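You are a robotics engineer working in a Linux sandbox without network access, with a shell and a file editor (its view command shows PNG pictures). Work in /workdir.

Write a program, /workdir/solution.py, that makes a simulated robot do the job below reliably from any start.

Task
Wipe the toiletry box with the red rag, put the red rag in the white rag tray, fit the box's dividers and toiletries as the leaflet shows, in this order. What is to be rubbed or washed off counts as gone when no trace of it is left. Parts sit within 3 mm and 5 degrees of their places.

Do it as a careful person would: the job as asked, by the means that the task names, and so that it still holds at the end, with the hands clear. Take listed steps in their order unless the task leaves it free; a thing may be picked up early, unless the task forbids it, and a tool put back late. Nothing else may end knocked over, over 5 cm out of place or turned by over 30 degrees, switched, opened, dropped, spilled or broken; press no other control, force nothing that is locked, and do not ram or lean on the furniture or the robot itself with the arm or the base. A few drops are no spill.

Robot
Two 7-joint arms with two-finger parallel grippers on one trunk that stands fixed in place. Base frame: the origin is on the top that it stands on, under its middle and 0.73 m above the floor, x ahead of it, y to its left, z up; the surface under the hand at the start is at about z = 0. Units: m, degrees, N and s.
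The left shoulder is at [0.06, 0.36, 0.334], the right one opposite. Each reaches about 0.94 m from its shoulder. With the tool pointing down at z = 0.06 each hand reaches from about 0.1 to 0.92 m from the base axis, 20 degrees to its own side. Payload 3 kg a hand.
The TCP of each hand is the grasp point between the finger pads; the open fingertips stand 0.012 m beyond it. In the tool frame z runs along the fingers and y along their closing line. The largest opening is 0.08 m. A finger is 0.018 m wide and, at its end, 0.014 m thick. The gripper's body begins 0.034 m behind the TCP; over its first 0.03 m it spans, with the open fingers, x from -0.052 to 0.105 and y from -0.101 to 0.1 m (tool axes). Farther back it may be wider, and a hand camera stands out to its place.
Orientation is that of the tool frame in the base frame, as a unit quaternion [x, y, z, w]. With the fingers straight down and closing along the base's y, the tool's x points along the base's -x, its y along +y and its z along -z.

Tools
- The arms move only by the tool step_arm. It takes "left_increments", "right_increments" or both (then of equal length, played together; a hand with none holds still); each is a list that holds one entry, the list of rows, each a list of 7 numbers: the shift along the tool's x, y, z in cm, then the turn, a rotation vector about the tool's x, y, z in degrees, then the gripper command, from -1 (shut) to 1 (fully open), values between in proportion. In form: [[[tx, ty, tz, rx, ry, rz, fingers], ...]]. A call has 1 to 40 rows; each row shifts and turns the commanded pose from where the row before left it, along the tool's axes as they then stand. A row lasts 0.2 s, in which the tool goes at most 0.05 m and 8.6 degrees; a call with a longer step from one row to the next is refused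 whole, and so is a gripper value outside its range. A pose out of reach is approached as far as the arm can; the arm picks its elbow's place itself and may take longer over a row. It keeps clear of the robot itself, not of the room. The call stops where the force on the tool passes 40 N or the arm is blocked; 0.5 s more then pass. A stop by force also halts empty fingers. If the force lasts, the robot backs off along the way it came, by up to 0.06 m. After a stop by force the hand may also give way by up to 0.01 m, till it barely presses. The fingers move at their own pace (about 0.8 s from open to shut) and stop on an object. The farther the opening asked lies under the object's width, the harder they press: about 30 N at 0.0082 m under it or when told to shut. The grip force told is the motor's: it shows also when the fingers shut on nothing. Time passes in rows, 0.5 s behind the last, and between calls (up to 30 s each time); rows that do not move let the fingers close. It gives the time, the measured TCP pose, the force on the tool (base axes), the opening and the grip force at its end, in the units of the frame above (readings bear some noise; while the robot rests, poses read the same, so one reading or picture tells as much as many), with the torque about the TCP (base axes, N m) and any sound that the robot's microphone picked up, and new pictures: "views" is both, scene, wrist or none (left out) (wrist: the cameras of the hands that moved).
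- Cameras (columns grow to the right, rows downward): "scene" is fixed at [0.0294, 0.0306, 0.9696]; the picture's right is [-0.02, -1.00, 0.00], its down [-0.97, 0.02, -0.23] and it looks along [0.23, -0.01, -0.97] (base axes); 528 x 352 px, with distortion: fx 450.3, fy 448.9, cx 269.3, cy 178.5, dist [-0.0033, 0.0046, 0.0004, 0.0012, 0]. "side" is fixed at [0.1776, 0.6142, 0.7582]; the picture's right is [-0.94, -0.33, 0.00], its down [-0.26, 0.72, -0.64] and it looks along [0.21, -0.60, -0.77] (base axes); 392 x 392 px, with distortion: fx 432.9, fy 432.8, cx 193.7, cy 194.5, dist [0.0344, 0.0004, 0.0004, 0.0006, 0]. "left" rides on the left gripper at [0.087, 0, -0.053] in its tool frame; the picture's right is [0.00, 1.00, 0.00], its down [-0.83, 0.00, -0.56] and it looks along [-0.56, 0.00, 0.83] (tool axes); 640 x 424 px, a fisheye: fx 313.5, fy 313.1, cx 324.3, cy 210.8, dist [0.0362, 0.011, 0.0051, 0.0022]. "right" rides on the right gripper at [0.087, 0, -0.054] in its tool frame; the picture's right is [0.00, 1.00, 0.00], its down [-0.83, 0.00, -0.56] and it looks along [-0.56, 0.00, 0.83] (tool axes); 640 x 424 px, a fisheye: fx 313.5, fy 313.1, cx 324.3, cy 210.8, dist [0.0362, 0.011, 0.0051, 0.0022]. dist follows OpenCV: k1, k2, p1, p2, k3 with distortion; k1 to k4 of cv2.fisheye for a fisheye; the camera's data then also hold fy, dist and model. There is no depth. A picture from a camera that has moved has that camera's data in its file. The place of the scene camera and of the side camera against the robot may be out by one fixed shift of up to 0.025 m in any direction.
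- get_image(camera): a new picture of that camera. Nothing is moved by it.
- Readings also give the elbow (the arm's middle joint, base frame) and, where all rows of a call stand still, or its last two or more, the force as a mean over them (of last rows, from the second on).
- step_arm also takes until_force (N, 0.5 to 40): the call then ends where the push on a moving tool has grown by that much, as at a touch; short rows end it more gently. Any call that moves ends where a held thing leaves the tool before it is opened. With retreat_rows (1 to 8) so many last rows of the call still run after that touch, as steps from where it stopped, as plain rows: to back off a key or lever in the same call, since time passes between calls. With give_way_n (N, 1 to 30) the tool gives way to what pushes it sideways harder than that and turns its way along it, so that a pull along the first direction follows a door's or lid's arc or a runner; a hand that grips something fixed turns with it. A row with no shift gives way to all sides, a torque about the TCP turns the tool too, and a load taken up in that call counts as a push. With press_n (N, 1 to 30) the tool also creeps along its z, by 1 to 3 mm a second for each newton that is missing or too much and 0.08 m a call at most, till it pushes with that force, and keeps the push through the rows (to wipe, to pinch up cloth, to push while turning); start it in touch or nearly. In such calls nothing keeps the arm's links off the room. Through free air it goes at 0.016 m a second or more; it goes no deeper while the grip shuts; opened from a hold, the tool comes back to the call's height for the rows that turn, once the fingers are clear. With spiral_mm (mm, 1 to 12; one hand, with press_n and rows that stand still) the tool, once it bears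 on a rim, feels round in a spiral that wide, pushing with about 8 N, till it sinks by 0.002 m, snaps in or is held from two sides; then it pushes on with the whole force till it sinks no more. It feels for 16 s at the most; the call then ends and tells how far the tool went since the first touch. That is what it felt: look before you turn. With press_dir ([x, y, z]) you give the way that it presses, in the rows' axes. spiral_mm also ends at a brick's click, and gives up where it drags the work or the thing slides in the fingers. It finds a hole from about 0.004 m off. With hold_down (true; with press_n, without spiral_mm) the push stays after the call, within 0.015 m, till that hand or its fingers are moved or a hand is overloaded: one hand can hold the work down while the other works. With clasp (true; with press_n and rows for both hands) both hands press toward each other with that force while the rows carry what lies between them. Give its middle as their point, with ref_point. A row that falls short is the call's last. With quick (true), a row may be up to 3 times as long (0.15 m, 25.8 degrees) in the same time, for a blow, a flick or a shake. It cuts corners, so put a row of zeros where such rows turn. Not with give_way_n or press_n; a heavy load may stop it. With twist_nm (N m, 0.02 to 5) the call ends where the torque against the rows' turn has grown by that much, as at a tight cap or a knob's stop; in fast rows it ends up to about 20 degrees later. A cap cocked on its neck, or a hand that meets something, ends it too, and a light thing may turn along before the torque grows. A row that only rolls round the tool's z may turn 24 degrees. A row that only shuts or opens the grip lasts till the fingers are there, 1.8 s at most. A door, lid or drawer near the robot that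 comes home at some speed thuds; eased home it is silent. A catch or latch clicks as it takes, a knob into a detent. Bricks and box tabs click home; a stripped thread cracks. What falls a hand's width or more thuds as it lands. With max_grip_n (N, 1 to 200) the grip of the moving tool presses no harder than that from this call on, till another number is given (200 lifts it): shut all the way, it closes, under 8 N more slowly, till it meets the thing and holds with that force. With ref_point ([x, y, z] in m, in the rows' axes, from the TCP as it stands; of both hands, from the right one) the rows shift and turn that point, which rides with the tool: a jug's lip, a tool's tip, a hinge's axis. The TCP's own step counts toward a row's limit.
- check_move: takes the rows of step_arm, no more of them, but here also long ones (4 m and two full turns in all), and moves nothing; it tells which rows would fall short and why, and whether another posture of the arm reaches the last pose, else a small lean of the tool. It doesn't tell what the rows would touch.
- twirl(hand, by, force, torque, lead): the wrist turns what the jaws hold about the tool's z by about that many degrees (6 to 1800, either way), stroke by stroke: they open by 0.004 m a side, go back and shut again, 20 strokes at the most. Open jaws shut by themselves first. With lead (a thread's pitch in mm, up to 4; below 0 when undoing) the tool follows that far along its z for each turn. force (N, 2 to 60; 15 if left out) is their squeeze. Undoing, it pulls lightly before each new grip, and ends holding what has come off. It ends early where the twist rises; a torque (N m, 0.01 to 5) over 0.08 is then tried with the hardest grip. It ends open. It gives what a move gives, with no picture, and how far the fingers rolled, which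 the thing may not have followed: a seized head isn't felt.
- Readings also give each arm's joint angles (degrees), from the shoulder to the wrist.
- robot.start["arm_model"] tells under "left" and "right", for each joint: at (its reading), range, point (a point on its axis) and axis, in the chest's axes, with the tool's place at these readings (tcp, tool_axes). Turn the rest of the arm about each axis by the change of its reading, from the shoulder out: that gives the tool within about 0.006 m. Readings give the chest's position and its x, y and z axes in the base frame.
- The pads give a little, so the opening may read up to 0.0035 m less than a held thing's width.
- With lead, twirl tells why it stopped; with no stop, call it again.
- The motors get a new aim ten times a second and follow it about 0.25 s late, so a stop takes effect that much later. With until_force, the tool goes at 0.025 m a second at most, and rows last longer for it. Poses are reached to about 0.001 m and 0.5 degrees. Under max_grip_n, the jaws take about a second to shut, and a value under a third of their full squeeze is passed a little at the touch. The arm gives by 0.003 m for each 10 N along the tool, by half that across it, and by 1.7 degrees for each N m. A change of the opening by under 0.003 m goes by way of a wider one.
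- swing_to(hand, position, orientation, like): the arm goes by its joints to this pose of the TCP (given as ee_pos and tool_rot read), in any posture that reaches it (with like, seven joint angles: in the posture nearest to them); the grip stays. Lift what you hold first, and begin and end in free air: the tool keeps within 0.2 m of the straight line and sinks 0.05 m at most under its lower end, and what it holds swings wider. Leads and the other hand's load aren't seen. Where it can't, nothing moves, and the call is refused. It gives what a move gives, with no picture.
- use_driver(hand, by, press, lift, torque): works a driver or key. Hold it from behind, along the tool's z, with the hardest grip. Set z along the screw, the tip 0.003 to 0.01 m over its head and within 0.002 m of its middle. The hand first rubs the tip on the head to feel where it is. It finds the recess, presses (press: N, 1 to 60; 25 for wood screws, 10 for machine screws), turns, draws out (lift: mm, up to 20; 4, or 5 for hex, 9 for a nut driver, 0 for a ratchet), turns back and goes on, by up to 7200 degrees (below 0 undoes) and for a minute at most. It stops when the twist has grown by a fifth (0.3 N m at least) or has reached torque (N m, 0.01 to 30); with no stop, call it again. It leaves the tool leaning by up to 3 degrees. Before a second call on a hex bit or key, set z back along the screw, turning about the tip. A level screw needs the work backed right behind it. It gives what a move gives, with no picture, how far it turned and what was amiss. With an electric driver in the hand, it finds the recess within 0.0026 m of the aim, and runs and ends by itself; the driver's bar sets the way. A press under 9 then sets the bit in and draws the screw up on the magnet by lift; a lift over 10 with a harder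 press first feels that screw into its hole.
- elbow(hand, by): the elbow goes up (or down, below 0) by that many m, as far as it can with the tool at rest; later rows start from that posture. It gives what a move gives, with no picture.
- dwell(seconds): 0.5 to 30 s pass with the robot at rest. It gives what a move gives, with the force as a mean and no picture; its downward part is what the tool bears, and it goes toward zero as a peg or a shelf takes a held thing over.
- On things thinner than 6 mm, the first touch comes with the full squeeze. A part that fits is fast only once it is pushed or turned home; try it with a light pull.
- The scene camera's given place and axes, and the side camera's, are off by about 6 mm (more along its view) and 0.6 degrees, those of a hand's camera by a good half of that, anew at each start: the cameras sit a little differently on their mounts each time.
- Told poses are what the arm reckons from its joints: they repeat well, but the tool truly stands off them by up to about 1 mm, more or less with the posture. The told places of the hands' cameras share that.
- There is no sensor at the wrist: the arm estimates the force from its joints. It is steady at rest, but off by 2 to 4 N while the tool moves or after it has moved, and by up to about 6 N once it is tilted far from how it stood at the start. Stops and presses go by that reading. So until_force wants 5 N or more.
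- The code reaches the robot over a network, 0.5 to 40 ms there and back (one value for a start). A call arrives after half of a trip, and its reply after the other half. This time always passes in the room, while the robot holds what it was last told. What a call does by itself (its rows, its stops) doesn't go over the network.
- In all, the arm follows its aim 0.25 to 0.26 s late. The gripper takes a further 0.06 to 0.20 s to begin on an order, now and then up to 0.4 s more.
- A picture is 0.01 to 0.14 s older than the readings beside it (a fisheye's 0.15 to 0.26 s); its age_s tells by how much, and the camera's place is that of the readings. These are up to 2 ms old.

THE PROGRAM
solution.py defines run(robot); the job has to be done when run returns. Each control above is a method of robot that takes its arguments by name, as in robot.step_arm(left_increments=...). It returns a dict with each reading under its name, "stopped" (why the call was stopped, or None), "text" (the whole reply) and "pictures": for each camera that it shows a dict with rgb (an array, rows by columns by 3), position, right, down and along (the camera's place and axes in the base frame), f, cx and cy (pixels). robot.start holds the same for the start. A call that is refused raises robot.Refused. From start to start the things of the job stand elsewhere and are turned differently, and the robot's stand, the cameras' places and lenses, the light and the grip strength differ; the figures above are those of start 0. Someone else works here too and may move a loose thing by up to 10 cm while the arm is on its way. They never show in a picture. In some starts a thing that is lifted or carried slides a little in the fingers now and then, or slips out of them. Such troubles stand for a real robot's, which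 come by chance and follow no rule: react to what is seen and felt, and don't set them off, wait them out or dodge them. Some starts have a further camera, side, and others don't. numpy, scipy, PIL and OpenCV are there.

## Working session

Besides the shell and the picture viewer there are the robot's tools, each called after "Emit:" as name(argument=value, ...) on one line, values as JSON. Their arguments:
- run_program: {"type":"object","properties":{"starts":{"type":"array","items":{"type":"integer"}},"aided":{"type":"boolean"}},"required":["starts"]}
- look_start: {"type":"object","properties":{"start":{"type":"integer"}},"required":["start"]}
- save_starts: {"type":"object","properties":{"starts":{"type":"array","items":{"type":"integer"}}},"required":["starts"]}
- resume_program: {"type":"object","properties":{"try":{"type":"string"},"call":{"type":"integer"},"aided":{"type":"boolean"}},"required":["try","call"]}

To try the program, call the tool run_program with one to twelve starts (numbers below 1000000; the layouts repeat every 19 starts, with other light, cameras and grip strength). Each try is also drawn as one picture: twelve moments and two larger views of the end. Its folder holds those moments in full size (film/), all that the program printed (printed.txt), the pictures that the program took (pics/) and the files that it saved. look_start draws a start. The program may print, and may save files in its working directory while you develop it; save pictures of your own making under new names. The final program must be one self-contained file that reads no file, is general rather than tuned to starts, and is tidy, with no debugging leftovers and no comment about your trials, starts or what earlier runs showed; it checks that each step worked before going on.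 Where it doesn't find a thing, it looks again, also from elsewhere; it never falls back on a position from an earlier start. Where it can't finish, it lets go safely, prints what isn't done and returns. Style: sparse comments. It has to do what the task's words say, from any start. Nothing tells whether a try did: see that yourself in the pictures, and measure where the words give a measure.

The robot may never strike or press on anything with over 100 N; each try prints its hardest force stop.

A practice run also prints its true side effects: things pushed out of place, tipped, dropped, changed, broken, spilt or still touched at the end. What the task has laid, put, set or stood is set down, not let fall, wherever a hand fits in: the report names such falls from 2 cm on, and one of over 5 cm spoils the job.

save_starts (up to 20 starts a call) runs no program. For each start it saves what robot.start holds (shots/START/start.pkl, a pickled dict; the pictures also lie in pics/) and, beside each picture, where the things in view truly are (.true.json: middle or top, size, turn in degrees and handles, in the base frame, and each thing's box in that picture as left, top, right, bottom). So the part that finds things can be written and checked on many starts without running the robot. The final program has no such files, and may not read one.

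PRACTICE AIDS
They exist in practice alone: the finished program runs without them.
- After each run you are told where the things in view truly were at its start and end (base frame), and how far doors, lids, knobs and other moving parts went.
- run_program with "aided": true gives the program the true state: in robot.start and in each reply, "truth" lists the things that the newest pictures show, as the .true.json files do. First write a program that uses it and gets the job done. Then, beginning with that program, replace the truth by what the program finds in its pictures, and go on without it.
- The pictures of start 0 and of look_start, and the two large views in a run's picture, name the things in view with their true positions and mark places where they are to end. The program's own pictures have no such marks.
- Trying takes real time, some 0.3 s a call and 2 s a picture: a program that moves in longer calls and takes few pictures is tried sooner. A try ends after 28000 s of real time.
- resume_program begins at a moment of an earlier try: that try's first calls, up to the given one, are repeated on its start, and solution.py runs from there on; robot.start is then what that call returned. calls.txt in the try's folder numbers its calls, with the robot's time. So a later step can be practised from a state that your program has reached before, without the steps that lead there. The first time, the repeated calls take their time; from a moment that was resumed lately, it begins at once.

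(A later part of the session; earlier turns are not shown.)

Emit:
run_program(starts=[54,55,56,57,58,59,60,61,62,63,64,65])

```text
start 54: the program ran to its end; ended at 469 s after 172 calls; force stops 0; side effects: none; picture: runs/032_start54/film.png
truly, at the start (base frame, m): red rag middle [0.305, 0.262, 0.017], its own corners [[0.24, 0.318, 0.001], [0.245, 0.27, 0.001], [0.364, 0.178, 0.001], [0.358, 0.334, 0.016]], 43% lying open; toiletry box middle [0.258, 0.046, 0.04], turned -96.0 degrees; white rag tray top [0.435, 0.265, 0.004], turned -90.0 degrees; short divider middle [0.35, -0.14, 0.03], turned -24.0 degrees; short divider middle [0.334, -0.177, 0.03], turned -24.0 degrees; long divider middle [0.318, -0.213, 0.03], turned -24.0 degrees; toner bottle middle [0.414, -0.041, 0.069], turned -22.0 degrees; lotion bottle middle [0.463, -0.29, 0.055], turned 54.0 degrees; balm pot middle [0.334, -0.314, 0.034], turned -97.0 degrees; ring peg middle [0.435, -0.37, 0.028], turned -90.0 degrees; toiletry leaflet middle [0.629, 0.03, 0.133], turned -90.0 degrees; ring peg middle [0.435, -0.41, 0.028], turned -90.0 degrees; divider holder middle [0.334, -0.177, 0.01], turned -24.0 degrees; white rag tray middle [0.435, 0.265, 0.013], turned -90.0 degrees; ring peg middle [0.435, -0.45, 0.028], turned -90.0 degrees; tall side middle [0.29, -0.38, 0.081], turned 0.0 degrees
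truly, at the end (base frame, m): red rag middle [0.425, 0.258, 0.021], its own corners [[0.374, 0.293, 0.01], [0.459, 0.213, 0.007], [0.45, 0.328, 0.021], [0.369, 0.288, 0.005]], 30% lying open; toiletry box middle [0.258, 0.046, 0.04], turned -96.0 degrees; white rag tray top [0.435, 0.265, 0.004], turned -90.0 degrees; short divider middle [0.35, -0.14, 0.03], turned -24.0 degrees; short divider middle [0.334, -0.177, 0.03], turned -24.0 degrees; long divider middle [0.318, -0.213, 0.03], turned -24.0 degrees; toner bottle middle [0.414, -0.041, 0.069], turned -22.0 degrees; lotion bottle middle [0.463, -0.29, 0.055], turned 54.0 degrees; balm pot middle [0.334, -0.314, 0.034], turned -97.0 degrees; low wall middle [0.29, -0.58, 0.049], turned 0.0 degrees; low wall middle [0.29, -0.54, 0.049], turned 0.0 degrees; upper divider middle [0.29, -0.46, 0.068], turned 0.0 degrees; low wall middle [0.29, -0.5, 0.049], turned 0.0 degrees; tall side middle [0.29, -0.42, 0.081], turned 0.0 degrees; drawer knob middle [0.435, -0.563, 0.028], turned 90.0 degrees; drawer knob middle [0.435, -0.61, 0.028], turned 90.0 degrees
Stopped: dust is left in the box. Not done: wipe the box; put the rag in its tray; fit the first short divider; fit the second short divider; fit the long divider; fit the balm pot; fit the lotion bottle; fit the toner bottle; check the balm pot; check the lotion bottle
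clock 464, 18 pictures

start 55: the program ran to its end; ended at 548 s after 311 calls; force stops 0; side effects: none; picture: runs/032_start55/film.png
truly, at the start (base frame, m): red rag middle [0.255, 0.362, 0.017], its own corners [[0.19, 0.418, 0.001], [0.195, 0.37, 0.001], [0.314, 0.278, 0.001], [0.307, 0.434, 0.016]], 43% lying open; toiletry box middle [0.235, 0.121, 0.04], turned -87.0 degrees; white rag tray top [0.385, 0.365, 0.004], turned -90.0 degrees; short divider middle [0.13, -0.038, 0.03], turned -1.0 degrees; short divider middle [0.129, -0.078, 0.03], turned -1.0 degrees; long divider middle [0.129, -0.118, 0.03], turned -1.0 degrees; toner bottle middle [0.372, 0.101, 0.069], turned -130.0 degrees; lotion bottle middle [0.287, -0.077, 0.055], turned -106.0 degrees; balm pot middle [0.458, -0.174, 0.034], turned 133.0 degrees; toiletry leaflet middle [0.573, 0.106, 0.133], turned -88.0 degrees; white rag tray middle [0.385, 0.365, 0.013], turned -90.0 degrees; ring peg middle [0.385, -0.27, 0.028], turned -90.0 degrees; ring peg middle [0.385, -0.31, 0.028], turned -90.0 degrees
truly, at the end (base frame, m): red rag middle [0.396, 0.364, 0.019], its own corners [[0.432, 0.316, 0.005], [0.399, 0.4, 0.005], [0.359, 0.334, 0.005], [0.401, 0.337, 0.005]], 30% lying open; toiletry box middle [0.238, 0.121, 0.04], turned -88.0 degrees; white rag tray top [0.385, 0.365, 0.004], turned -90.0 degrees; short divider middle [0.236, 0.155, 0.028], turned -178.0 degrees; short divider middle [0.239, 0.086, 0.028], turned -178.0 degrees; long divider middle [0.238, 0.121, 0.028], turned -88.0 degrees; toner bottle middle [0.269, 0.192, 0.075], turned -178.0 degrees; lotion bottle middle [0.273, 0.053, 0.061], turned -104.0 degrees; balm pot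 middle [0.204, 0.119, 0.04], turned 135.0 degrees; drawer knob middle [0.385, -0.51, 0.028], turned 90.0 degrees; low wall middle [0.24, -0.48, 0.049], turned 0.0 degrees; drawer knob middle [0.385, -0.463, 0.028], turned 90.0 degrees; low wall middle [0.24, -0.44, 0.049], turned 0.0 degrees; cubby base middle [0.332, -0.68, 0.009], turned -90.0 degrees; cubby leaflet middle [0.569, -0.48, 0.133], turned -90.0 degrees; low wall middle [0.24, -0.4, 0.049], turned 0.0 degrees
Trying again: no clear way for the arm
clock 544, 54 pictures

start 56: the program ran to its end; ended at 696 s after 436 calls; force stops 0; side effects: none; picture: runs/032_start56/film.png
truly, at the start (base frame, m): red rag middle [0.305, 0.362, 0.017], its own corners [[0.24, 0.418, 0.001], [0.245, 0.37, 0.001], [0.367, 0.28, 0.001], [0.36, 0.43, 0.009]], 42% lying open; toiletry box middle [0.329, 0.133, 0.04], turned -8.0 degrees; white rag tray top [0.44, 0.355, 0.004], turned -88.0 degrees; short divider middle [0.263, -0.024, 0.03], turned -11.0 degrees; short divider middle [0.256, -0.063, 0.03], turned -11.0 degrees; long divider middle [0.248, -0.102, 0.03], turned -11.0 degrees; toner bottle middle [0.413, -0.02, 0.069], turned -114.0 degrees; lotion bottle middle [0.366, -0.19, 0.055], turned 169.0 degrees; balm pot middle [0.165, -0.196, 0.034], turned 119.0 degrees; toiletry leaflet middle [0.629, 0.128, 0.133], turned -91.0 degrees; white rag tray middle [0.44, 0.355, 0.013], turned -88.0 degrees; ring peg middle [0.435, -0.27, 0.028], turned -90.0 degrees; divider holder middle [0.256, -0.063, 0.01], turned -11.0 degrees; ring peg middle [0.435, -0.31, 0.028], turned -90.0 degrees; tall side middle [0.29, -0.28, 0.081], turned 0.0 degrees
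truly, at the end (base frame, m): red rag middle [0.447, 0.342, 0.02], its own corners [[0.41, 0.34, 0.008], [0.458, 0.297, 0.013], [0.433, 0.408, 0.005], [0.393, 0.375, 0.005]], 33% lying open; toiletry box middle [0.328, 0.132, 0.04], turned -7.0 degrees; white rag tray top [0.44, 0.355, 0.004], turned -88.0 degrees; short divider middle [0.362, 0.128, 0.028], turned -97.0 degrees; short divider middle [0.294, 0.136, 0.028], turned -97.0 degrees; long divider middle [0.328, 0.132, 0.028], turned -7.0 degrees; toner bottle middle [0.262, 0.174, 0.075], turned 82.0 degrees; lotion bottle middle [0.403, 0.154, 0.061], turned 108.0 degrees; balm pot middle [0.325, 0.099, 0.04], turned -157.0 degrees; low wall middle [0.29, -0.48, 0.049], turned 0.0 degrees; low wall middle [0.29, -0.44, 0.049], turned 0.0 degrees; drawer knob middle [0.435, -0.51, 0.028], turned 90.0 degrees; drawer knob middle [0.435, -0.463, 0.028], turned 90.0 degrees; low wall middle [0.29, -0.4, 0.049], turned 0.0 degrees; cubby base middle [0.382, -0.68, 0.009], turned -90.0 degrees; upper divider middle [0.29, -0.36, 0.068], turned 0.0 degrees
Trying again: the balm pot slipped out
Trying again: the lotion bottle slipped out
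clock 690, 64 pictures

start 57: the program ran to its end; ended at 510 s after 344 calls; force stops 0; side effects: none; picture: runs/032_start57/film.png
truly, at the start (base frame, m): red rag middle [0.255, 0.262, 0.016], its own corners [[0.189, 0.319, 0.001], [0.195, 0.27, 0.001], [0.317, 0.179, 0.001], [0.317, 0.321, 0.003]], 42% lying open; toiletry box middle [0.232, 0.005, 0.04], turned 8.0 degrees; white rag tray top [0.39, 0.295, 0.004], turned -91.0 degrees; short divider middle [0.285, -0.129, 0.03], turned -7.0 degrees; short divider middle [0.281, -0.169, 0.03], turned -7.0 degrees; long divider middle [0.276, -0.209, 0.03], turned -7.0 degrees; toner bottle middle [0.319, -0.285, 0.069], turned 85.0 degrees; lotion bottle middle [0.407, -0.053, 0.055], turned 87.0 degrees; balm pot middle [0.184, -0.281, 0.034], turned -88.0 degrees; toiletry leaflet middle [0.577, 0.017, 0.133], turned -90.0 degrees; ring peg middle [0.385, -0.37, 0.028], turned -90.0 degrees; ring peg middle [0.385, -0.41, 0.028], turned -90.0 degrees; white rag tray middle [0.39, 0.295, 0.013], turned -91.0 degrees; ring peg middle [0.385, -0.45, 0.028], turned -90.0 degrees; cubby leaflet middle [0.569, -0.58, 0.133], turned -90.0 degrees; tall side middle [0.24, -0.38, 0.081], turned 0.0 degrees
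truly, at the end (base frame, m): red rag middle [0.391, 0.307, 0.02], its own corners [[0.436, 0.303, 0.005], [0.376, 0.348, 0.007], [0.382, 0.229, 0.022], [0.434, 0.282, 0.005]], 29% lying open; toiletry box middle [0.234, 0.004, 0.04], turned 8.0 degrees; white rag tray top [0.39, 0.295, 0.004], turned -91.0 degrees; short divider middle [0.2, 0.0, 0.028], turned -82.0 degrees; short divider middle [0.268, 0.009, 0.028], turned 98.0 degrees; long divider middle [0.233, 0.004, 0.028], turned 8.0 degrees; toner bottle middle [0.159, 0.029, 0.075], turned 98.0 degrees; lotion bottle middle [0.299, 0.046, 0.061], turned 5.0 degrees; balm pot middle [0.237, -0.029, 0.04], turned -126.0 degrees; low wall middle [0.24, -0.58, 0.049], turned 0.0 degrees; low wall middle [0.24, -0.54, 0.049], turned 0.0 degrees; upper divider middle [0.24, -0.46, 0.068], turned 0.0 degrees; drawer knob middle [0.385, -0.563, 0.028], turned 90.0 degrees; drawer knob middle [0.385, -0.61, 0.028], turned 90.0 degrees; low wall middle [0.24, -0.5, 0.049], turned 0.0 degrees; tall side middle [0.24, -0.42, 0.081], turned 0.0 degrees
clock 501, 48 pictures

start 58: the program ran to its end; ended at 522 s after 299 calls; force stops 0; side effects: none; picture: runs/032_start58/film.png
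truly, at the start (base frame, m): red rag middle [0.255, 0.312, 0.017], its own corners [[0.19, 0.368, 0.001], [0.195, 0.32, 0.001], [0.314, 0.228, 0.001], [0.308, 0.384, 0.016]], 43% lying open; toiletry box middle [0.203, 0.1, 0.04], turned 11.0 degrees; white rag tray top [0.385, 0.315, 0.004], turned -90.0 degrees; short divider middle [0.197, -0.045, 0.03], turned -9.0 degrees; short divider middle [0.191, -0.084, 0.03], turned -9.0 degrees; long divider middle [0.185, -0.124, 0.03], turned -9.0 degrees; toner bottle middle [0.357, -0.242, 0.069], turned -148.0 degrees; lotion bottle middle [0.43, -0.174, 0.055], turned -163.0 degrees; balm pot middle [0.061, -0.218, 0.034], turned 136.0 degrees; toiletry leaflet middle [0.571, 0.152, 0.133], turned -90.0 degrees; white rag tray middle [0.385, 0.315, 0.013], turned -90.0 degrees; ring peg middle [0.385, -0.32, 0.028], turned -90.0 degrees
truly, at the end (base frame, m): red rag middle [0.381, 0.318, 0.025], its own corners [[0.399, 0.373, 0.013], [0.369, 0.329, 0.005], [0.394, 0.265, 0.005], [0.397, 0.284, 0.015]], 25% lying open; toiletry box middle [0.204, 0.102, 0.04], turned 11.0 degrees; white rag tray top [0.385, 0.315, 0.004], turned -90.0 degrees; short divider middle [0.238, 0.108, 0.028], turned -79.0 degrees; short divider middle [0.17, 0.095, 0.028], turned -79.0 degrees; long divider middle [0.204, 0.102, 0.028], turned 11.0 degrees; toner bottle middle [0.128, 0.12, 0.075], turned 101.0 degrees; lotion bottle middle [0.267, 0.148, 0.061], turned -62.0 degrees; balm pot middle [0.21, 0.069, 0.04], turned 132.0 degrees; low wall middle [0.24, -0.53, 0.049], turned 0.0 degrees; drawer knob middle [0.385, -0.56, 0.028], turned 90.0 degrees; drawer knob middle [0.385, -0.513, 0.028], turned 90.0 degrees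; low wall middle [0.24, -0.49, 0.049], turned 0.0 degrees; low wall middle [0.24, -0.45, 0.049], turned 0.0 degrees; upper divider middle [0.24, -0.41, 0.068], turned 0.0 degrees; wedge key middle [0.386, -0.472, 0.024], turned 0.0 degrees
clock 518, 50 pictures

start 59: the program ran to its end; ended at 558 s after 317 calls; force stops 0; side effects: none; picture: runs/032_start59/film.png
truly, at the start (base frame, m): red rag middle [0.306, 0.261, 0.017], its own corners [[0.24, 0.317, 0.001], [0.245, 0.27, 0.001], [0.367, 0.178, 0.001], [0.36, 0.331, 0.01]], 42% lying open; toiletry box middle [0.248, 0.027, 0.04], turned -167.0 degrees; white rag tray top [0.438, 0.26, 0.004], turned -90.0 degrees; short divider middle [0.329, -0.151, 0.03], turned -10.0 degrees; short divider middle [0.322, -0.19, 0.03], turned -10.0 degrees; long divider middle [0.315, -0.23, 0.03], turned -10.0 degrees; toner bottle middle [0.471, -0.172, 0.069], turned 147.0 degrees; lotion bottle middle [0.539, -0.286, 0.055], turned -116.0 degrees; balm pot middle [0.33, -0.317, 0.034], turned -3.0 degrees; ring peg middle [0.435, -0.37, 0.028], turned -90.0 degrees; ring peg middle [0.435, -0.41, 0.028], turned -90.0 degrees; ring peg middle [0.435, -0.45, 0.028], turned -90.0 degrees; toiletry leaflet middle [0.629, 0.03, 0.133], turned -90.0 degrees; tall side middle [0.29, -0.38, 0.081], turned 0.0 degrees; wedge key middle [0.436, -0.486, 0.024], turned 0.0 degrees; cubby leaflet middle [0.619, -0.58, 0.133], turned -90.0 degrees
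truly, at the end (base frame, m): red rag middle [0.429, 0.251, 0.023], its own corners [[0.385, 0.272, 0.005], [0.467, 0.205, 0.005], [0.469, 0.315, 0.005], [0.412, 0.278, 0.005]], 24% lying open; toiletry box middle [0.249, 0.026, 0.04], turned -167.0 degrees; white rag tray top [0.438, 0.26, 0.004], turned -90.0 degrees; short divider middle [0.282, 0.034, 0.028], turned 103.0 degrees; short divider middle [0.215, 0.018, 0.028], turned 103.0 degrees; long divider middle [0.249, 0.026, 0.028], turned 13.0 degrees; toner bottle middle [0.325, 0.01, 0.075], turned -167.0 degrees; lotion bottle middle [0.188, -0.022, 0.061], turned 92.0 degrees; balm pot middle [0.241, 0.059, 0.04], turned -79.0 degrees; low wall middle [0.29, -0.58, 0.049], turned 0.0 degrees; low wall middle [0.29, -0.54, 0.049], turned 0.0 degrees; upper divider middle [0.29, -0.46, 0.068], turned 0.0 degrees; low wall middle [0.29, -0.5, 0.049], turned 0.0 degrees; tall side middle [0.29, -0.42, 0.081], turned 0.0 degrees; drawer knob middle [0.435, -0.563, 0.028], turned 90.0 degrees; drawer knob middle [0.435, -0.61, 0.028], turned 90.0 degrees
clock 554, 52 pictures

start 60: the program ran to its end; ended at 596 s after 384 calls; force stops 0; side effects: none; picture: runs/032_start60/film.png
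truly, at the start (base frame, m): red rag middle [0.306, 0.262, 0.016], its own corners [[0.239, 0.319, 0.001], [0.245, 0.27, 0.001], [0.367, 0.179, 0.001], [0.367, 0.321, 0.003]], 42% lying open; toiletry box middle [0.268, 0.056, 0.04], turned -92.0 degrees; white rag tray top [0.441, 0.317, 0.004], turned -87.0 degrees; short divider middle [0.356, -0.178, 0.03], turned 1.0 degrees; short divider middle [0.356, -0.218, 0.03], turned 1.0 degrees; long divider middle [0.357, -0.258, 0.03], turned 1.0 degrees; toner bottle middle [0.374, -0.097, 0.069], turned 11.0 degrees; lotion bottle middle [0.214, -0.315, 0.055], turned -128.0 degrees; balm pot middle [0.251, -0.111, 0.034], turned 14.0 degrees; toiletry leaflet middle [0.629, 0.03, 0.133], turned -90.0 degrees; white rag tray middle [0.441, 0.317, 0.013], turned -87.0 degrees; divider holder middle [0.356, -0.218, 0.01], turned 1.0 degrees; ring peg middle [0.435, -0.37, 0.028], turned -90.0 degrees; ring peg middle [0.435, -0.41, 0.028], turned -90.0 degrees
truly, at the end (base frame, m): red rag middle [0.447, 0.32, 0.019], its own corners [[0.416, 0.323, 0.005], [0.47, 0.276, 0.006], [0.499, 0.355, 0.005], [0.441, 0.388, 0.005]], 30% lying open; toiletry box middle [0.269, 0.057, 0.04], turned -91.0 degrees; white rag tray top [0.441, 0.317, 0.004], turned -87.0 degrees; short divider middle [0.269, 0.091, 0.028], turned -1.0 degrees; short divider middle [0.268, 0.022, 0.028], turned -1.0 degrees; long divider middle [0.269, 0.057, 0.028], turned -91.0 degrees; toner bottle middle [0.303, 0.125, 0.075], turned -1.0 degrees; lotion bottle middle [0.301, -0.014, 0.061], turned -129.0 degrees; balm pot middle [0.236, 0.057, 0.04], turned 28.0 degrees; low wall middle [0.29, -0.58, 0.049], turned 0.0 degrees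; low wall middle [0.29, -0.54, 0.049], turned 0.0 degrees; upper divider middle [0.29, -0.46, 0.068], turned 0.0 degrees; low wall middle [0.29, -0.5, 0.049], turned 0.0 degrees; tall side middle [0.29, -0.42, 0.081], turned 0.0 degrees; drawer knob middle [0.435, -0.563, 0.028], turned 90.0 degrees; drawer knob middle [0.435, -0.61, 0.028], turned 90.0 degrees
Trying again: no way to carry the lotion bottle with this hold
clock 592, 56 pictures

start 61: the program ran to its end; ended at 574 s after 342 calls; force stops 0; side effects: none; picture: runs/032_start61/film.png
truly, at the start (base frame, m): red rag middle [0.306, 0.362, 0.016], its own corners [[0.238, 0.418, 0.001], [0.245, 0.37, 0.001], [0.366, 0.278, 0.001], [0.37, 0.42, 0.002]], 42% lying open; toiletry box middle [0.205, 0.142, 0.04], turned -21.0 degrees; white rag tray top [0.44, 0.357, 0.004], turned -92.0 degrees; short divider middle [0.234, -0.012, 0.03], turned 4.0 degrees; short divider middle [0.237, -0.052, 0.03], turned 4.0 degrees; long divider middle [0.24, -0.092, 0.03], turned 4.0 degrees; toner bottle middle [0.187, -0.229, 0.069], turned 48.0 degrees; lotion bottle middle [0.396, -0.194, 0.055], turned 121.0 degrees; balm pot middle [0.419, 0.057, 0.034], turned -70.0 degrees; toiletry leaflet middle [0.629, 0.131, 0.133], turned -90.0 degrees; white rag tray middle [0.44, 0.357, 0.013], turned -92.0 degrees; ring peg middle [0.435, -0.27, 0.028], turned -90.0 degrees; address label middle [0.28, 0.8, 0.075], turned -90.0 degrees; ring peg middle [0.435, -0.31, 0.028], turned -90.0 degrees; divider holder middle [0.237, -0.052, 0.01], turned 4.0 degrees; label feeder middle [0.306, 0.8, 0.038], turned -90.0 degrees
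truly, at the end (base frame, m): red rag middle [0.436, 0.345, 0.022], its own corners [[0.396, 0.391, 0.005], [0.423, 0.324, 0.005], [0.463, 0.398, 0.007], [0.453, 0.393, 0.007]], 29% lying open; toiletry box middle [0.21, 0.141, 0.04], turned -22.0 degrees; white rag tray top [0.44, 0.357, 0.004], turned -92.0 degrees; short divider middle [0.242, 0.129, 0.028], turned -112.0 degrees; short divider middle [0.178, 0.154, 0.028], turned 68.0 degrees; long divider middle [0.209, 0.141, 0.028], turned -22.0 degrees; toner bottle middle [0.157, 0.198, 0.075], turned -22.0 degrees; lotion bottle middle [0.286, 0.145, 0.061], turned 145.0 degrees; balm pot middle [0.197, 0.111, 0.04], turned -79.0 degrees; low wall middle [0.29, -0.48, 0.049], turned 0.0 degrees; low wall middle [0.29, -0.44, 0.049], turned 0.0 degrees; drawer knob middle [0.435, -0.51, 0.028], turned 90.0 degrees; drawer knob middle [0.435, -0.463, 0.028], turned 90.0 degrees; low wall middle [0.29, -0.4, 0.049], turned 0.0 degrees; cubby base middle [0.382, -0.68, 0.009], turned -90.0 degrees; upper divider middle [0.29, -0.36, 0.068], turned 0.0 degrees
clock 569, 53 pictures

start 62: the program ran to its end; ended at 487 s after 273 calls; force stops 0; side effects: none; picture: runs/032_start62/film.png
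truly, at the start (base frame, m): red rag middle [0.305, 0.362, 0.017], its own corners [[0.24, 0.418, 0.001], [0.245, 0.37, 0.001], [0.364, 0.278, 0.001], [0.357, 0.434, 0.016]], 43% lying open; toiletry box middle [0.366, 0.135, 0.04], turned 21.0 degrees; white rag tray top [0.435, 0.365, 0.004], turned -90.0 degrees; short divider middle [0.358, -0.051, 0.03], turned -1.0 degrees; short divider middle [0.357, -0.091, 0.03], turned -1.0 degrees; long divider middle [0.356, -0.131, 0.03], turned -1.0 degrees; toner bottle middle [0.48, -0.026, 0.069], turned -172.0 degrees; lotion bottle middle [0.474, -0.203, 0.055], turned 100.0 degrees; balm pot middle [0.263, -0.19, 0.034], turned -92.0 degrees; white rag tray middle [0.435, 0.365, 0.013], turned -90.0 degrees; toiletry leaflet middle [0.629, 0.13, 0.133], turned -90.0 degrees; ring peg middle [0.435, -0.27, 0.028], turned -90.0 degrees; divider holder middle [0.357, -0.091, 0.01], turned -1.0 degrees; ring peg middle [0.435, -0.31, 0.028], turned -90.0 degrees; tall side middle [0.29, -0.28, 0.081], turned 0.0 degrees; ring peg middle [0.435, -0.35, 0.028], turned -90.0 degrees
truly, at the end (base frame, m): red rag middle [0.429, 0.351, 0.021], its own corners [[0.383, 0.336, 0.017], [0.459, 0.308, 0.005], [0.403, 0.418, 0.005], [0.384, 0.372, 0.005]], 29% lying open; toiletry box middle [0.364, 0.136, 0.04], turned 21.0 degrees; white rag tray top [0.435, 0.365, 0.004], turned -90.0 degrees; short divider middle [0.396, 0.148, 0.028], turned -69.0 degrees; short divider middle [0.331, 0.123, 0.028], turned -69.0 degrees; long divider middle [0.363, 0.135, 0.028], turned 21.0 degrees; toner bottle middle [0.286, 0.14, 0.075], turned -69.0 degrees; lotion bottle middle [0.418, 0.191, 0.061], turned -149.0 degrees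; balm pot middle [0.376, 0.104, 0.04], turned -86.0 degrees; low wall middle [0.29, -0.48, 0.049], turned 0.0 degrees; low wall middle [0.29, -0.44, 0.049], turned 0.0 degrees; drawer knob middle [0.435, -0.51, 0.028], turned 90.0 degrees; drawer knob middle [0.435, -0.463, 0.028], turned 90.0 degrees; low wall middle [0.29, -0.4, 0.049], turned 0.0 degrees; cubby base middle [0.382, -0.68, 0.009], turned -90.0 degrees; upper divider middle [0.29, -0.36, 0.068], turned 0.0 degrees
clock 484, 48 pictures

start 63: the program ran to its end; ended at 626 s after 691 calls; force stops 0; side effects: none; picture: runs/032_start63/film.png
truly, at the start (base frame, m): red rag middle [0.306, 0.364, 0.014], its own corners [[0.223, 0.403, 0.001], [0.245, 0.37, 0.001], [0.368, 0.279, 0.001], [0.385, 0.438, 0.001]], 47% lying open; toiletry box middle [0.224, 0.108, 0.04], turned 174.0 degrees; white rag tray top [0.468, 0.399, 0.004], turned -109.0 degrees; short divider middle [0.288, -0.021, 0.03], turned -4.0 degrees; short divider middle [0.285, -0.061, 0.03], turned -4.0 degrees; long divider middle [0.282, -0.101, 0.03], turned -4.0 degrees; toner bottle middle [0.181, -0.29, 0.069], turned 129.0 degrees; lotion bottle middle [0.41, 0.125, 0.055], turned 65.0 degrees; balm pot middle [0.233, -0.183, 0.034], turned 54.0 degrees; white rag tray middle [0.468, 0.399, 0.013], turned -109.0 degrees; toiletry leaflet middle [0.57, 0.036, 0.133], turned -95.0 degrees; ring peg middle [0.435, -0.27, 0.028], turned -90.0 degrees; ring peg middle [0.435, -0.31, 0.028], turned -90.0 degrees; divider holder middle [0.285, -0.061, 0.01], turned -4.0 degrees
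truly, at the end (base frame, m): red rag middle [0.468, 0.421, 0.021], its own corners [[0.487, 0.442, 0.012], [0.474, 0.458, 0.01], [0.428, 0.389, 0.01], [0.499, 0.393, 0.006]], 28% lying open; toiletry box middle [0.226, 0.106, 0.04], turned 174.0 degrees; white rag tray top [0.468, 0.399, 0.004], turned -109.0 degrees; short divider middle [0.191, 0.11, 0.028], turned -96.0 degrees; short divider middle [0.26, 0.103, 0.028], turned -96.0 degrees; long divider middle [0.226, 0.107, 0.028], turned -6.0 degrees; toner bottle middle [0.181, -0.29, 0.069], turned 129.0 degrees; lotion bottle middle [0.153, 0.082, 0.061], turned 148.0 degrees; balm pot middle [0.23, 0.14, 0.04], turned 47.0 degrees; low wall middle [0.29, -0.48, 0.049], turned 0.0 degrees; low wall middle [0.29, -0.44, 0.049], turned 0.0 degrees; drawer knob middle [0.435, -0.51, 0.028], turned 90.0 degrees; drawer knob middle [0.435, -0.463, 0.028], turned 90.0 degrees; low wall middle [0.29, -0.4, 0.049], turned 0.0 degrees; cubby base middle [0.382, -0.68, 0.009], turned -90.0 degrees; upper divider middle [0.29, -0.36, 0.068], turned 0.0 degrees
Trying again: no room for the hand at the toner bottle
Trying again: no room for the hand at the toner bottle
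Trying again: no room for the hand at the toner bottle
Trying again: no room for the hand at the toner bottle
Trying again: no room for the hand at the toner bottle
Trying again: no room for the hand at the toner bottle
Trying again: the hand does not get to the toner bottle
Trying again: no room for the hand at the toner bottle
Trying again: no room for the hand at the toner bottle
Stopped: too many tries. Not done: fit the toner bottle; check the balm pot; check the lotion bottle
clock 614, 55 pictures

start 64: the program ran to its end; ended at 535 s after 381 calls; force stops 0; side effects: none; picture: runs/032_start64/film.png
truly, at the start (base frame, m): red rag middle [0.305, 0.262, 0.016], its own corners [[0.238, 0.319, 0.001], [0.245, 0.27, 0.001], [0.369, 0.182, 0.001], [0.37, 0.32, 0.001]], 43% lying open; toiletry box middle [0.239, 0.001, 0.04], turned -179.0 degrees; white rag tray top [0.442, 0.251, 0.004], turned -91.0 degrees; short divider middle [0.249, -0.13, 0.03], turned 5.0 degrees; short divider middle [0.252, -0.169, 0.03], turned 5.0 degrees; long divider middle [0.255, -0.209, 0.03], turned 5.0 degrees; toner bottle middle [0.272, -0.288, 0.069], turned 159.0 degrees; lotion bottle middle [0.418, -0.214, 0.055], turned 14.0 degrees; balm pot middle [0.437, -0.104, 0.034], turned 68.0 degrees; toiletry leaflet middle [0.629, 0.03, 0.133], turned -90.0 degrees; white rag tray middle [0.442, 0.251, 0.013], turned -91.0 degrees; ring peg middle [0.435, -0.37, 0.028], turned -90.0 degrees; ring peg middle [0.435, -0.41, 0.028], turned -90.0 degrees; ring peg middle [0.435, -0.45, 0.028], turned -90.0 degrees; tall side middle [0.29, -0.38, 0.081], turned 0.0 degrees; cubby leaflet middle [0.619, -0.58, 0.133], turned -90.0 degrees
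truly, at the end (base frame, m): red rag middle [0.446, 0.237, 0.02], its own corners [[0.382, 0.215, 0.01], [0.507, 0.214, 0.01], [0.445, 0.301, 0.005], [0.386, 0.28, 0.007]], 30% lying open; toiletry box middle [0.237, -0.003, 0.04], turned -179.0 degrees; white rag tray top [0.442, 0.251, 0.004], turned -91.0 degrees; short divider middle [0.272, -0.003, 0.028], turned -89.0 degrees; short divider middle [0.203, -0.004, 0.028], turned 91.0 degrees; long divider middle [0.237, -0.004, 0.028], turned 1.0 degrees; toner bottle middle [0.307, -0.035, 0.075], turned 1.0 degrees; lotion bottle middle [0.168, -0.037, 0.061], turned -75.0 degrees; balm pot middle [0.237, 0.03, 0.04], turned 69.0 degrees; low wall middle [0.29, -0.58, 0.049], turned 0.0 degrees; low wall middle [0.29, -0.54, 0.049], turned 0.0 degrees; upper divider middle [0.29, -0.46, 0.068], turned 0.0 degrees; low wall middle [0.29, -0.5, 0.049], turned 0.0 degrees; tall side middle [0.29, -0.42, 0.081], turned 0.0 degrees; drawer knob middle [0.435, -0.563, 0.028], turned 90.0 degrees; drawer knob middle [0.435, -0.61, 0.028], turned 90.0 degrees
clock 531, 52 pictures

start 65: the program ran to its end; ended at 520 s after 305 calls; force stops 0; side effects: none; picture: runs/032_start65/film.png
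truly, at the start (base frame, m): red rag middle [0.305, 0.262, 0.017], its own corners [[0.24, 0.318, 0.001], [0.245, 0.27, 0.001], [0.364, 0.178, 0.001], [0.358, 0.334, 0.016]], 43% lying open; toiletry box middle [0.308, -0.008, 0.04], turned 180.0 degrees; white rag tray top [0.435, 0.265, 0.004], turned -90.0 degrees; short divider middle [0.346, -0.138, 0.03], turned 10.0 degrees; short divider middle [0.352, -0.177, 0.03], turned 10.0 degrees; long divider middle [0.359, -0.217, 0.03], turned 10.0 degrees; toner bottle middle [0.153, -0.164, 0.069], turned 39.0 degrees; lotion bottle middle [0.162, -0.245, 0.055], turned -120.0 degrees; balm pot middle [0.272, -0.311, 0.034], turned -77.0 degrees; toiletry leaflet middle [0.626, 0.003, 0.133], turned -89.0 degrees; ring peg middle [0.435, -0.37, 0.028], turned -90.0 degrees; ring peg middle [0.435, -0.41, 0.028], turned -90.0 degrees; divider holder middle [0.352, -0.177, 0.01], turned 10.0 degrees; tall side middle [0.29, -0.38, 0.081], turned 0.0 degrees; ring peg middle [0.435, -0.45, 0.028], turned -90.0 degrees; tall side middle [0.29, -0.42, 0.081], turned 0.0 degrees
truly, at the end (base frame, m): red rag middle [0.433, 0.257, 0.02], its own corners [[0.369, 0.225, 0.005], [0.473, 0.235, 0.005], [0.455, 0.328, 0.005], [0.425, 0.297, 0.006]], 29% lying open; toiletry box middle [0.309, -0.01, 0.04], turned 180.0 degrees; white rag tray top [0.435, 0.265, 0.004], turned -90.0 degrees; short divider middle [0.344, -0.011, 0.028], turned -90.0 degrees; short divider middle [0.275, -0.01, 0.028], turned -90.0 degrees; long divider middle [0.309, -0.011, 0.028], turned 0.0 degrees; toner bottle middle [0.381, -0.044, 0.075], turned -91.0 degrees; lotion bottle middle [0.239, -0.042, 0.061], turned 105.0 degrees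; balm pot middle [0.309, 0.022, 0.04], turned -110.0 degrees; low wall middle [0.29, -0.58, 0.049], turned 0.0 degrees; low wall middle [0.29, -0.54, 0.049], turned 0.0 degrees; upper divider middle [0.29, -0.46, 0.068], turned 0.0 degrees; low wall middle [0.29, -0.5, 0.049], turned 0.0 degrees; tall side middle [0.29, -0.42, 0.081], turned 0.0 degrees; drawer knob middle [0.435, -0.563, 0.028], turned 90.0 degrees; drawer knob middle [0.435, -0.61, 0.028], turned 90.0 degrees
clock 515, 50 pictures
```

```bash
cd /workdir; grep -E "dust_left" runs/032_start5[4-9]/trace.txt runs/032_start6*/trace.txt | awk '{printf "%s %.2f\n",$1,$NF}' | awk '{a[$1]=a[$1]" "$2} END{for(k in a) print k,a[k]}' | sort; grep -v "confirm\|check" runs/032_start54/trace.txt | cut -c1-170 | sed -n 1,75p; grep -n "def speckle" -B6 -A22 src/f_find.py
```

```text
runs/032_start54/trace.txt:  0.28 0.28 0.28 0.28 0.28 0.31 0.31
runs/032_start55/trace.txt:  0.14 0.13
runs/032_start56/trace.txt:  0.08 0.08
runs/032_start57/trace.txt:  0.07 0.10
runs/032_start58/trace.txt:  0.08 0.13
runs/032_start59/trace.txt:  0.07 0.05
runs/032_start60/trace.txt:  0.16 0.12
runs/032_start61/trace.txt:  0.73 0.08 0.08
runs/032_start62/trace.txt:  0.10 0.08
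runs/032_start63/trace.txt:  0.09 0.11
runs/032_start64/trace.txt:  0.09 0.07
runs/032_start65/trace.txt:  0.08 0.07
     park  ->  left [ -5.2 -27.8 -14.6 139.2  -8.7  83.   -5.4]
t7 snap 0 survey<get_ready right [ 402.8 -220.4  357.6] [ 0. 34.  0.] w80.0 
t10 snap 1 survey<get_ready right [341.5  20.  326.7] [ 0. 34.  0.] w80.0 
     park  ->  right [ -8.9 -28.8 -24.1 138.2 -12.5  83.8  -0.6]
t16 snap 2 survey<get_ready left [402.  359.8 357.3] [ 0. 34.  0.] w80.0 
t24 snap 3 look_at<calibrate left [226.5  15.3 176.9] [-138.1   34.     0. ] w80.0 
t29 snap 4 look_at<calibrate left [299.4  47.2 227.8] [ 6.9 34.   0. ] w80.0 
     park  ->  left [ -2.2 -28.  -17.5 139.2  -9.7  83.4  -4.3]
t39 snap 5 look_at<calibrate right [223.8  67.7 177. ] [143.9  34.    0. ] w80.0 
t44 snap 6 look_at<calibrate right [298.4  42.3 227.9] [-1.1 34.   0. ] w80.0 
     locate toiletry box  -> True -
     locate rag tray  -> True 
     locate rag  -> True 
     locate long divider  -> True -
     locate first short divider  -> True -
     locate second short divider  -> True -
     locate balm pot  -> True -
     locate lotion bottle  -> True -
     locate toner bottle  -> True -
     park  ->  right [-35.2 -25.6  -1.1 138.5  -3.6  82.1 -10.5]
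t63 snap 7 look_at<view left [365.1 265.8 205.7] [15. 34.  0.] w80.0 
     locate rag   -> True 
     locate toiletry box   -> True -
t67   play left 2 {'until_force': 6} [329.4 253.1  16.9] F [0.  0.5 4.8] w64.0 stopped in row 2 (left hand): the force on the tool changed by as much as was asked; the c
t73   play left 7 {'press_n': 4} [329.4 252.7  17.3] F [-0.8 -0.8  3.8] w4.0 
     park  ->  left [ -4.4 -28.  -15.3 139.2  -9.   83.1  -4.8]
t84 snap 8 look_at<view right [296.2  27.5 207. ] [-25.  34.   0.] w80.0 
     locate toiletry box   -> True -
     park  ->  right [-35.3 -25.5  -1.2 138.4  -3.3  81.9 -10.6]
t101   play left 3 {'until_force': 10} [256.7  46.7  40.4] F [ 0.7 -0.9  0.5] w2.6 
t103   play left 1 {'until_force': 6} [257.   46.   24.2] F [0.4 0.  1.3] w2.6 stopped in row 1 (left hand): the force on the tool changed by as much as was asked; the c
t107   play left 19 {'press_n': 5.5} [261.4  83.3  22.1] F [ 1.5  3.1 11.4] w2.6 
t111   play left 19 {'press_n': 5.5} [238.   44.9  22.1] F [-0.7 -3.3  6.7] w2.6 
t116   play left 20 {'press_n': 5.5} [274.8  10.8  22.2] F [-0.3 -0.4  4.3] w2.6 
t120   play left 19 {'press_n': 5.5} [257.8  47.1  22.9] F [ 2.  -1.2  1. ] w2.6 
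     park  ->  left [ -8.7 -28.1 -11.5 139.8  -7.7  82.5  -6.4]
t134 snap 9 look_at<view right [299.3  41.6 206.3] [-6. 34.  0.] w80.0 
     locate toiletry box   -> True -
     dust_left  -> 0.28208226 
     park  ->  right [-36.1 -25.5  -0.4 138.4  -3.   81.8 -10.8]
t151   play left 4 {'until_force': 10} [259.2  46.1  39.9] F [-1.  -0.3  0.2] w2.6 
t153   play left 1 {'until_force': 6} [258.4  46.4  23.9] F [-0.6 -0.2  2.8] w2.6 stopped in row 1 (left hand): the force on the tool changed by as much as was asked; the
t157   play left 19 {'press_n': 5.5} [262.6  81.3  22.8] F [-1.1  3.2  9.3] w2.6 
t162   play left 20 {'press_n': 5.5} [238.1  46.7  23. ] F [-0.3 -3.5  6.6] w2.6 
t166   play left 20 {'press_n': 5.5} [274.    9.6  23.1] F [-1.1 -1.7  5.6] w2.6 
t171   play left 19 {'press_n': 5.5} [259.   47.6  23.1] F [ 1.5 -1.1  2.3] w2.6 
     park  ->  left [-13.5 -27.3  -7.6 139.6  -6.1  82.3  -8.2]
t184 snap 10 look_at<view right [299.3  42.1 207.4] [-6. 34.  0.] w80.0 
     locate toiletry box   -> True -
     dust_left  -> 0.2754199 
     park  ->  right [-36.4 -25.8  -0.1 138.4  -3.2  82.  -10.7]
t202   play left 4 {'until_force': 10} [258.9  46.   40.1] F [-0.8 -0.4  0.1] w2.6 
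t203   play left 1 {'until_force': 6} [259.4  46.9  23. ] F [ 0.  -0.3  1.1] w2.6 stopped in row 1 (left hand): the force on the tool changed by as much as was asked; the
t208   play left 19 {'press_n': 5.5} [260.   81.6  22.3] F [1.1 3.1 9.7] w2.6 
t212   play left 19 {'press_n': 5.5} [238.1  47.6  22.3] F [-1.2 -1.9  6.5] w2.6 
t216   play left 20 {'press_n': 5.5} [274.3  10.7  22. ] F [ 0.5 -1.5  4.7] w2.6 
t221   play left 19 {'press_n': 5.5} [258.3  48.6  22.2] F [ 2.1 -0.9  2.8] w2.6 
     park  ->  left [-17.  -27.7  -4.5 139.9  -4.8  82.1  -9.4]
t234 snap 11 look_at<view right [298.5  42.8 206.6] [-6. 34.  0.] w80.0 
     locate toiletry box   -> True -
     dust_left  -> 0.2845043 
     park  ->  right [-37.  -25.9   0.1 138.9  -2.9  81.7 -11.1]
t252   play left 4 {'until_force': 10} [258.7  45.   39.9] F [ 0.2 -1.5 -2.1] w2.6 
t253   play left 1 {'until_force': 6} [258.7  45.   22.8] F [ 1.3 -0.5  1. ] w2.6 stopped in row 1 (left hand): the force on the tool changed by as much as was asked; the
t258   play left 19 {'press_n': 5.5} [260.9  80.7  22.1] F [0.4 1.9 6.2] w2.6 
t262   play left 19 {'press_n': 5.5} [237.4  46.4  21.8] F [ 0.4 -4.3  8. ] w2.6 
t266   play left 20 {'press_n': 5.5} [273.5  10.1  22.3] F [-0.2 -2.   6.6] w2.6 
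t271   play left 20 {'press_n': 5.5} [258.3  47.1  22.4] F [1.9 0.4 3. ] w2.6 
     park  ->  left [-22.1 -26.7   0.2 139.5  -3.   81.8 -11.6]
t284 snap 12 look_at<view right [298.   42.3 206.7] [-6.1 34.   0. ] w80.0 
     locate toiletry box   -> True -
     dust_left  -> 0.27577502 
     park  ->  right [-37.3 -25.4   0.4 138.5  -2.6  81.8 -11.2]
t302   play left 4 {'until_force': 10} [259.5  45.1  39.7] F [ 0.4  1.4 -0.6] w2.6 
t304   play left 1 {'until_force': 6} [259.1  45.3  23. ] F [ 0.3 -1.9  2.1] w2.6 stopped in row 1 (left hand): the force on the tool changed by as much as was asked; the
230-        shot.place()
231-
232-
233-DUSTY_FLOOR = Grid([-0.0755, -0.0375], [0.076, 0.038], 0.001).points + Z * Box.FLOOR
234-
235-
236:def speckle(box, shot):
237-    """The fine pattern on the box's floor, without the wood's grain, which runs lengthwise."""
238-    light = np.log(shot.sample(shot.channel('any'), box.world(DUSTY_FLOOR)) + 4)
239-    return np.clip(ndimage.gaussian_filter(light, 0.7) - ndimage.gaussian_filter(light, (2.5, 0.7)), -0.03, 0.03)
240-
241-
242-def grain(shot):
243-    """Stripes, outlines and cross edges, each freed of the lighting."""
244-    light, slopes = np.log(shot.channel('any') + 6), []
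245-    for blur, order, window in (((1.5, 0.8), (0, 1), (4, 2.5)), ((1.2, 2.5), (1, 0), (12, 3))):
246-        slope = ndimage.gaussian_filter(light, blur, order=order)
247-        slopes.append(slope / (np.sqrt(ndimage.gaussian_filter(slope ** 2, window)) + 0.012))
248-    return np.dstack([slopes[0], abs(slopes[0]), abs(slopes[1])])
249-
250-
251-class Seat:
252-    """How a divider sat in the fingers when it was taken, and how its upper edge looked then."""
253-    DROPS = np.arange(-0.005, 0.0255, 0.001)
254-    PIVOTS = np.r_[-39:-12:3, -12:13, 15:40:3]
255-
256-    def __init__(self, part, shot):
257-        self.part, self.shot, self.position, self.rotation = part, shot, part.position, part.rotation
258-        self.tcp, eye = part.local(shot.tcp), part.local(shot.origin)
```

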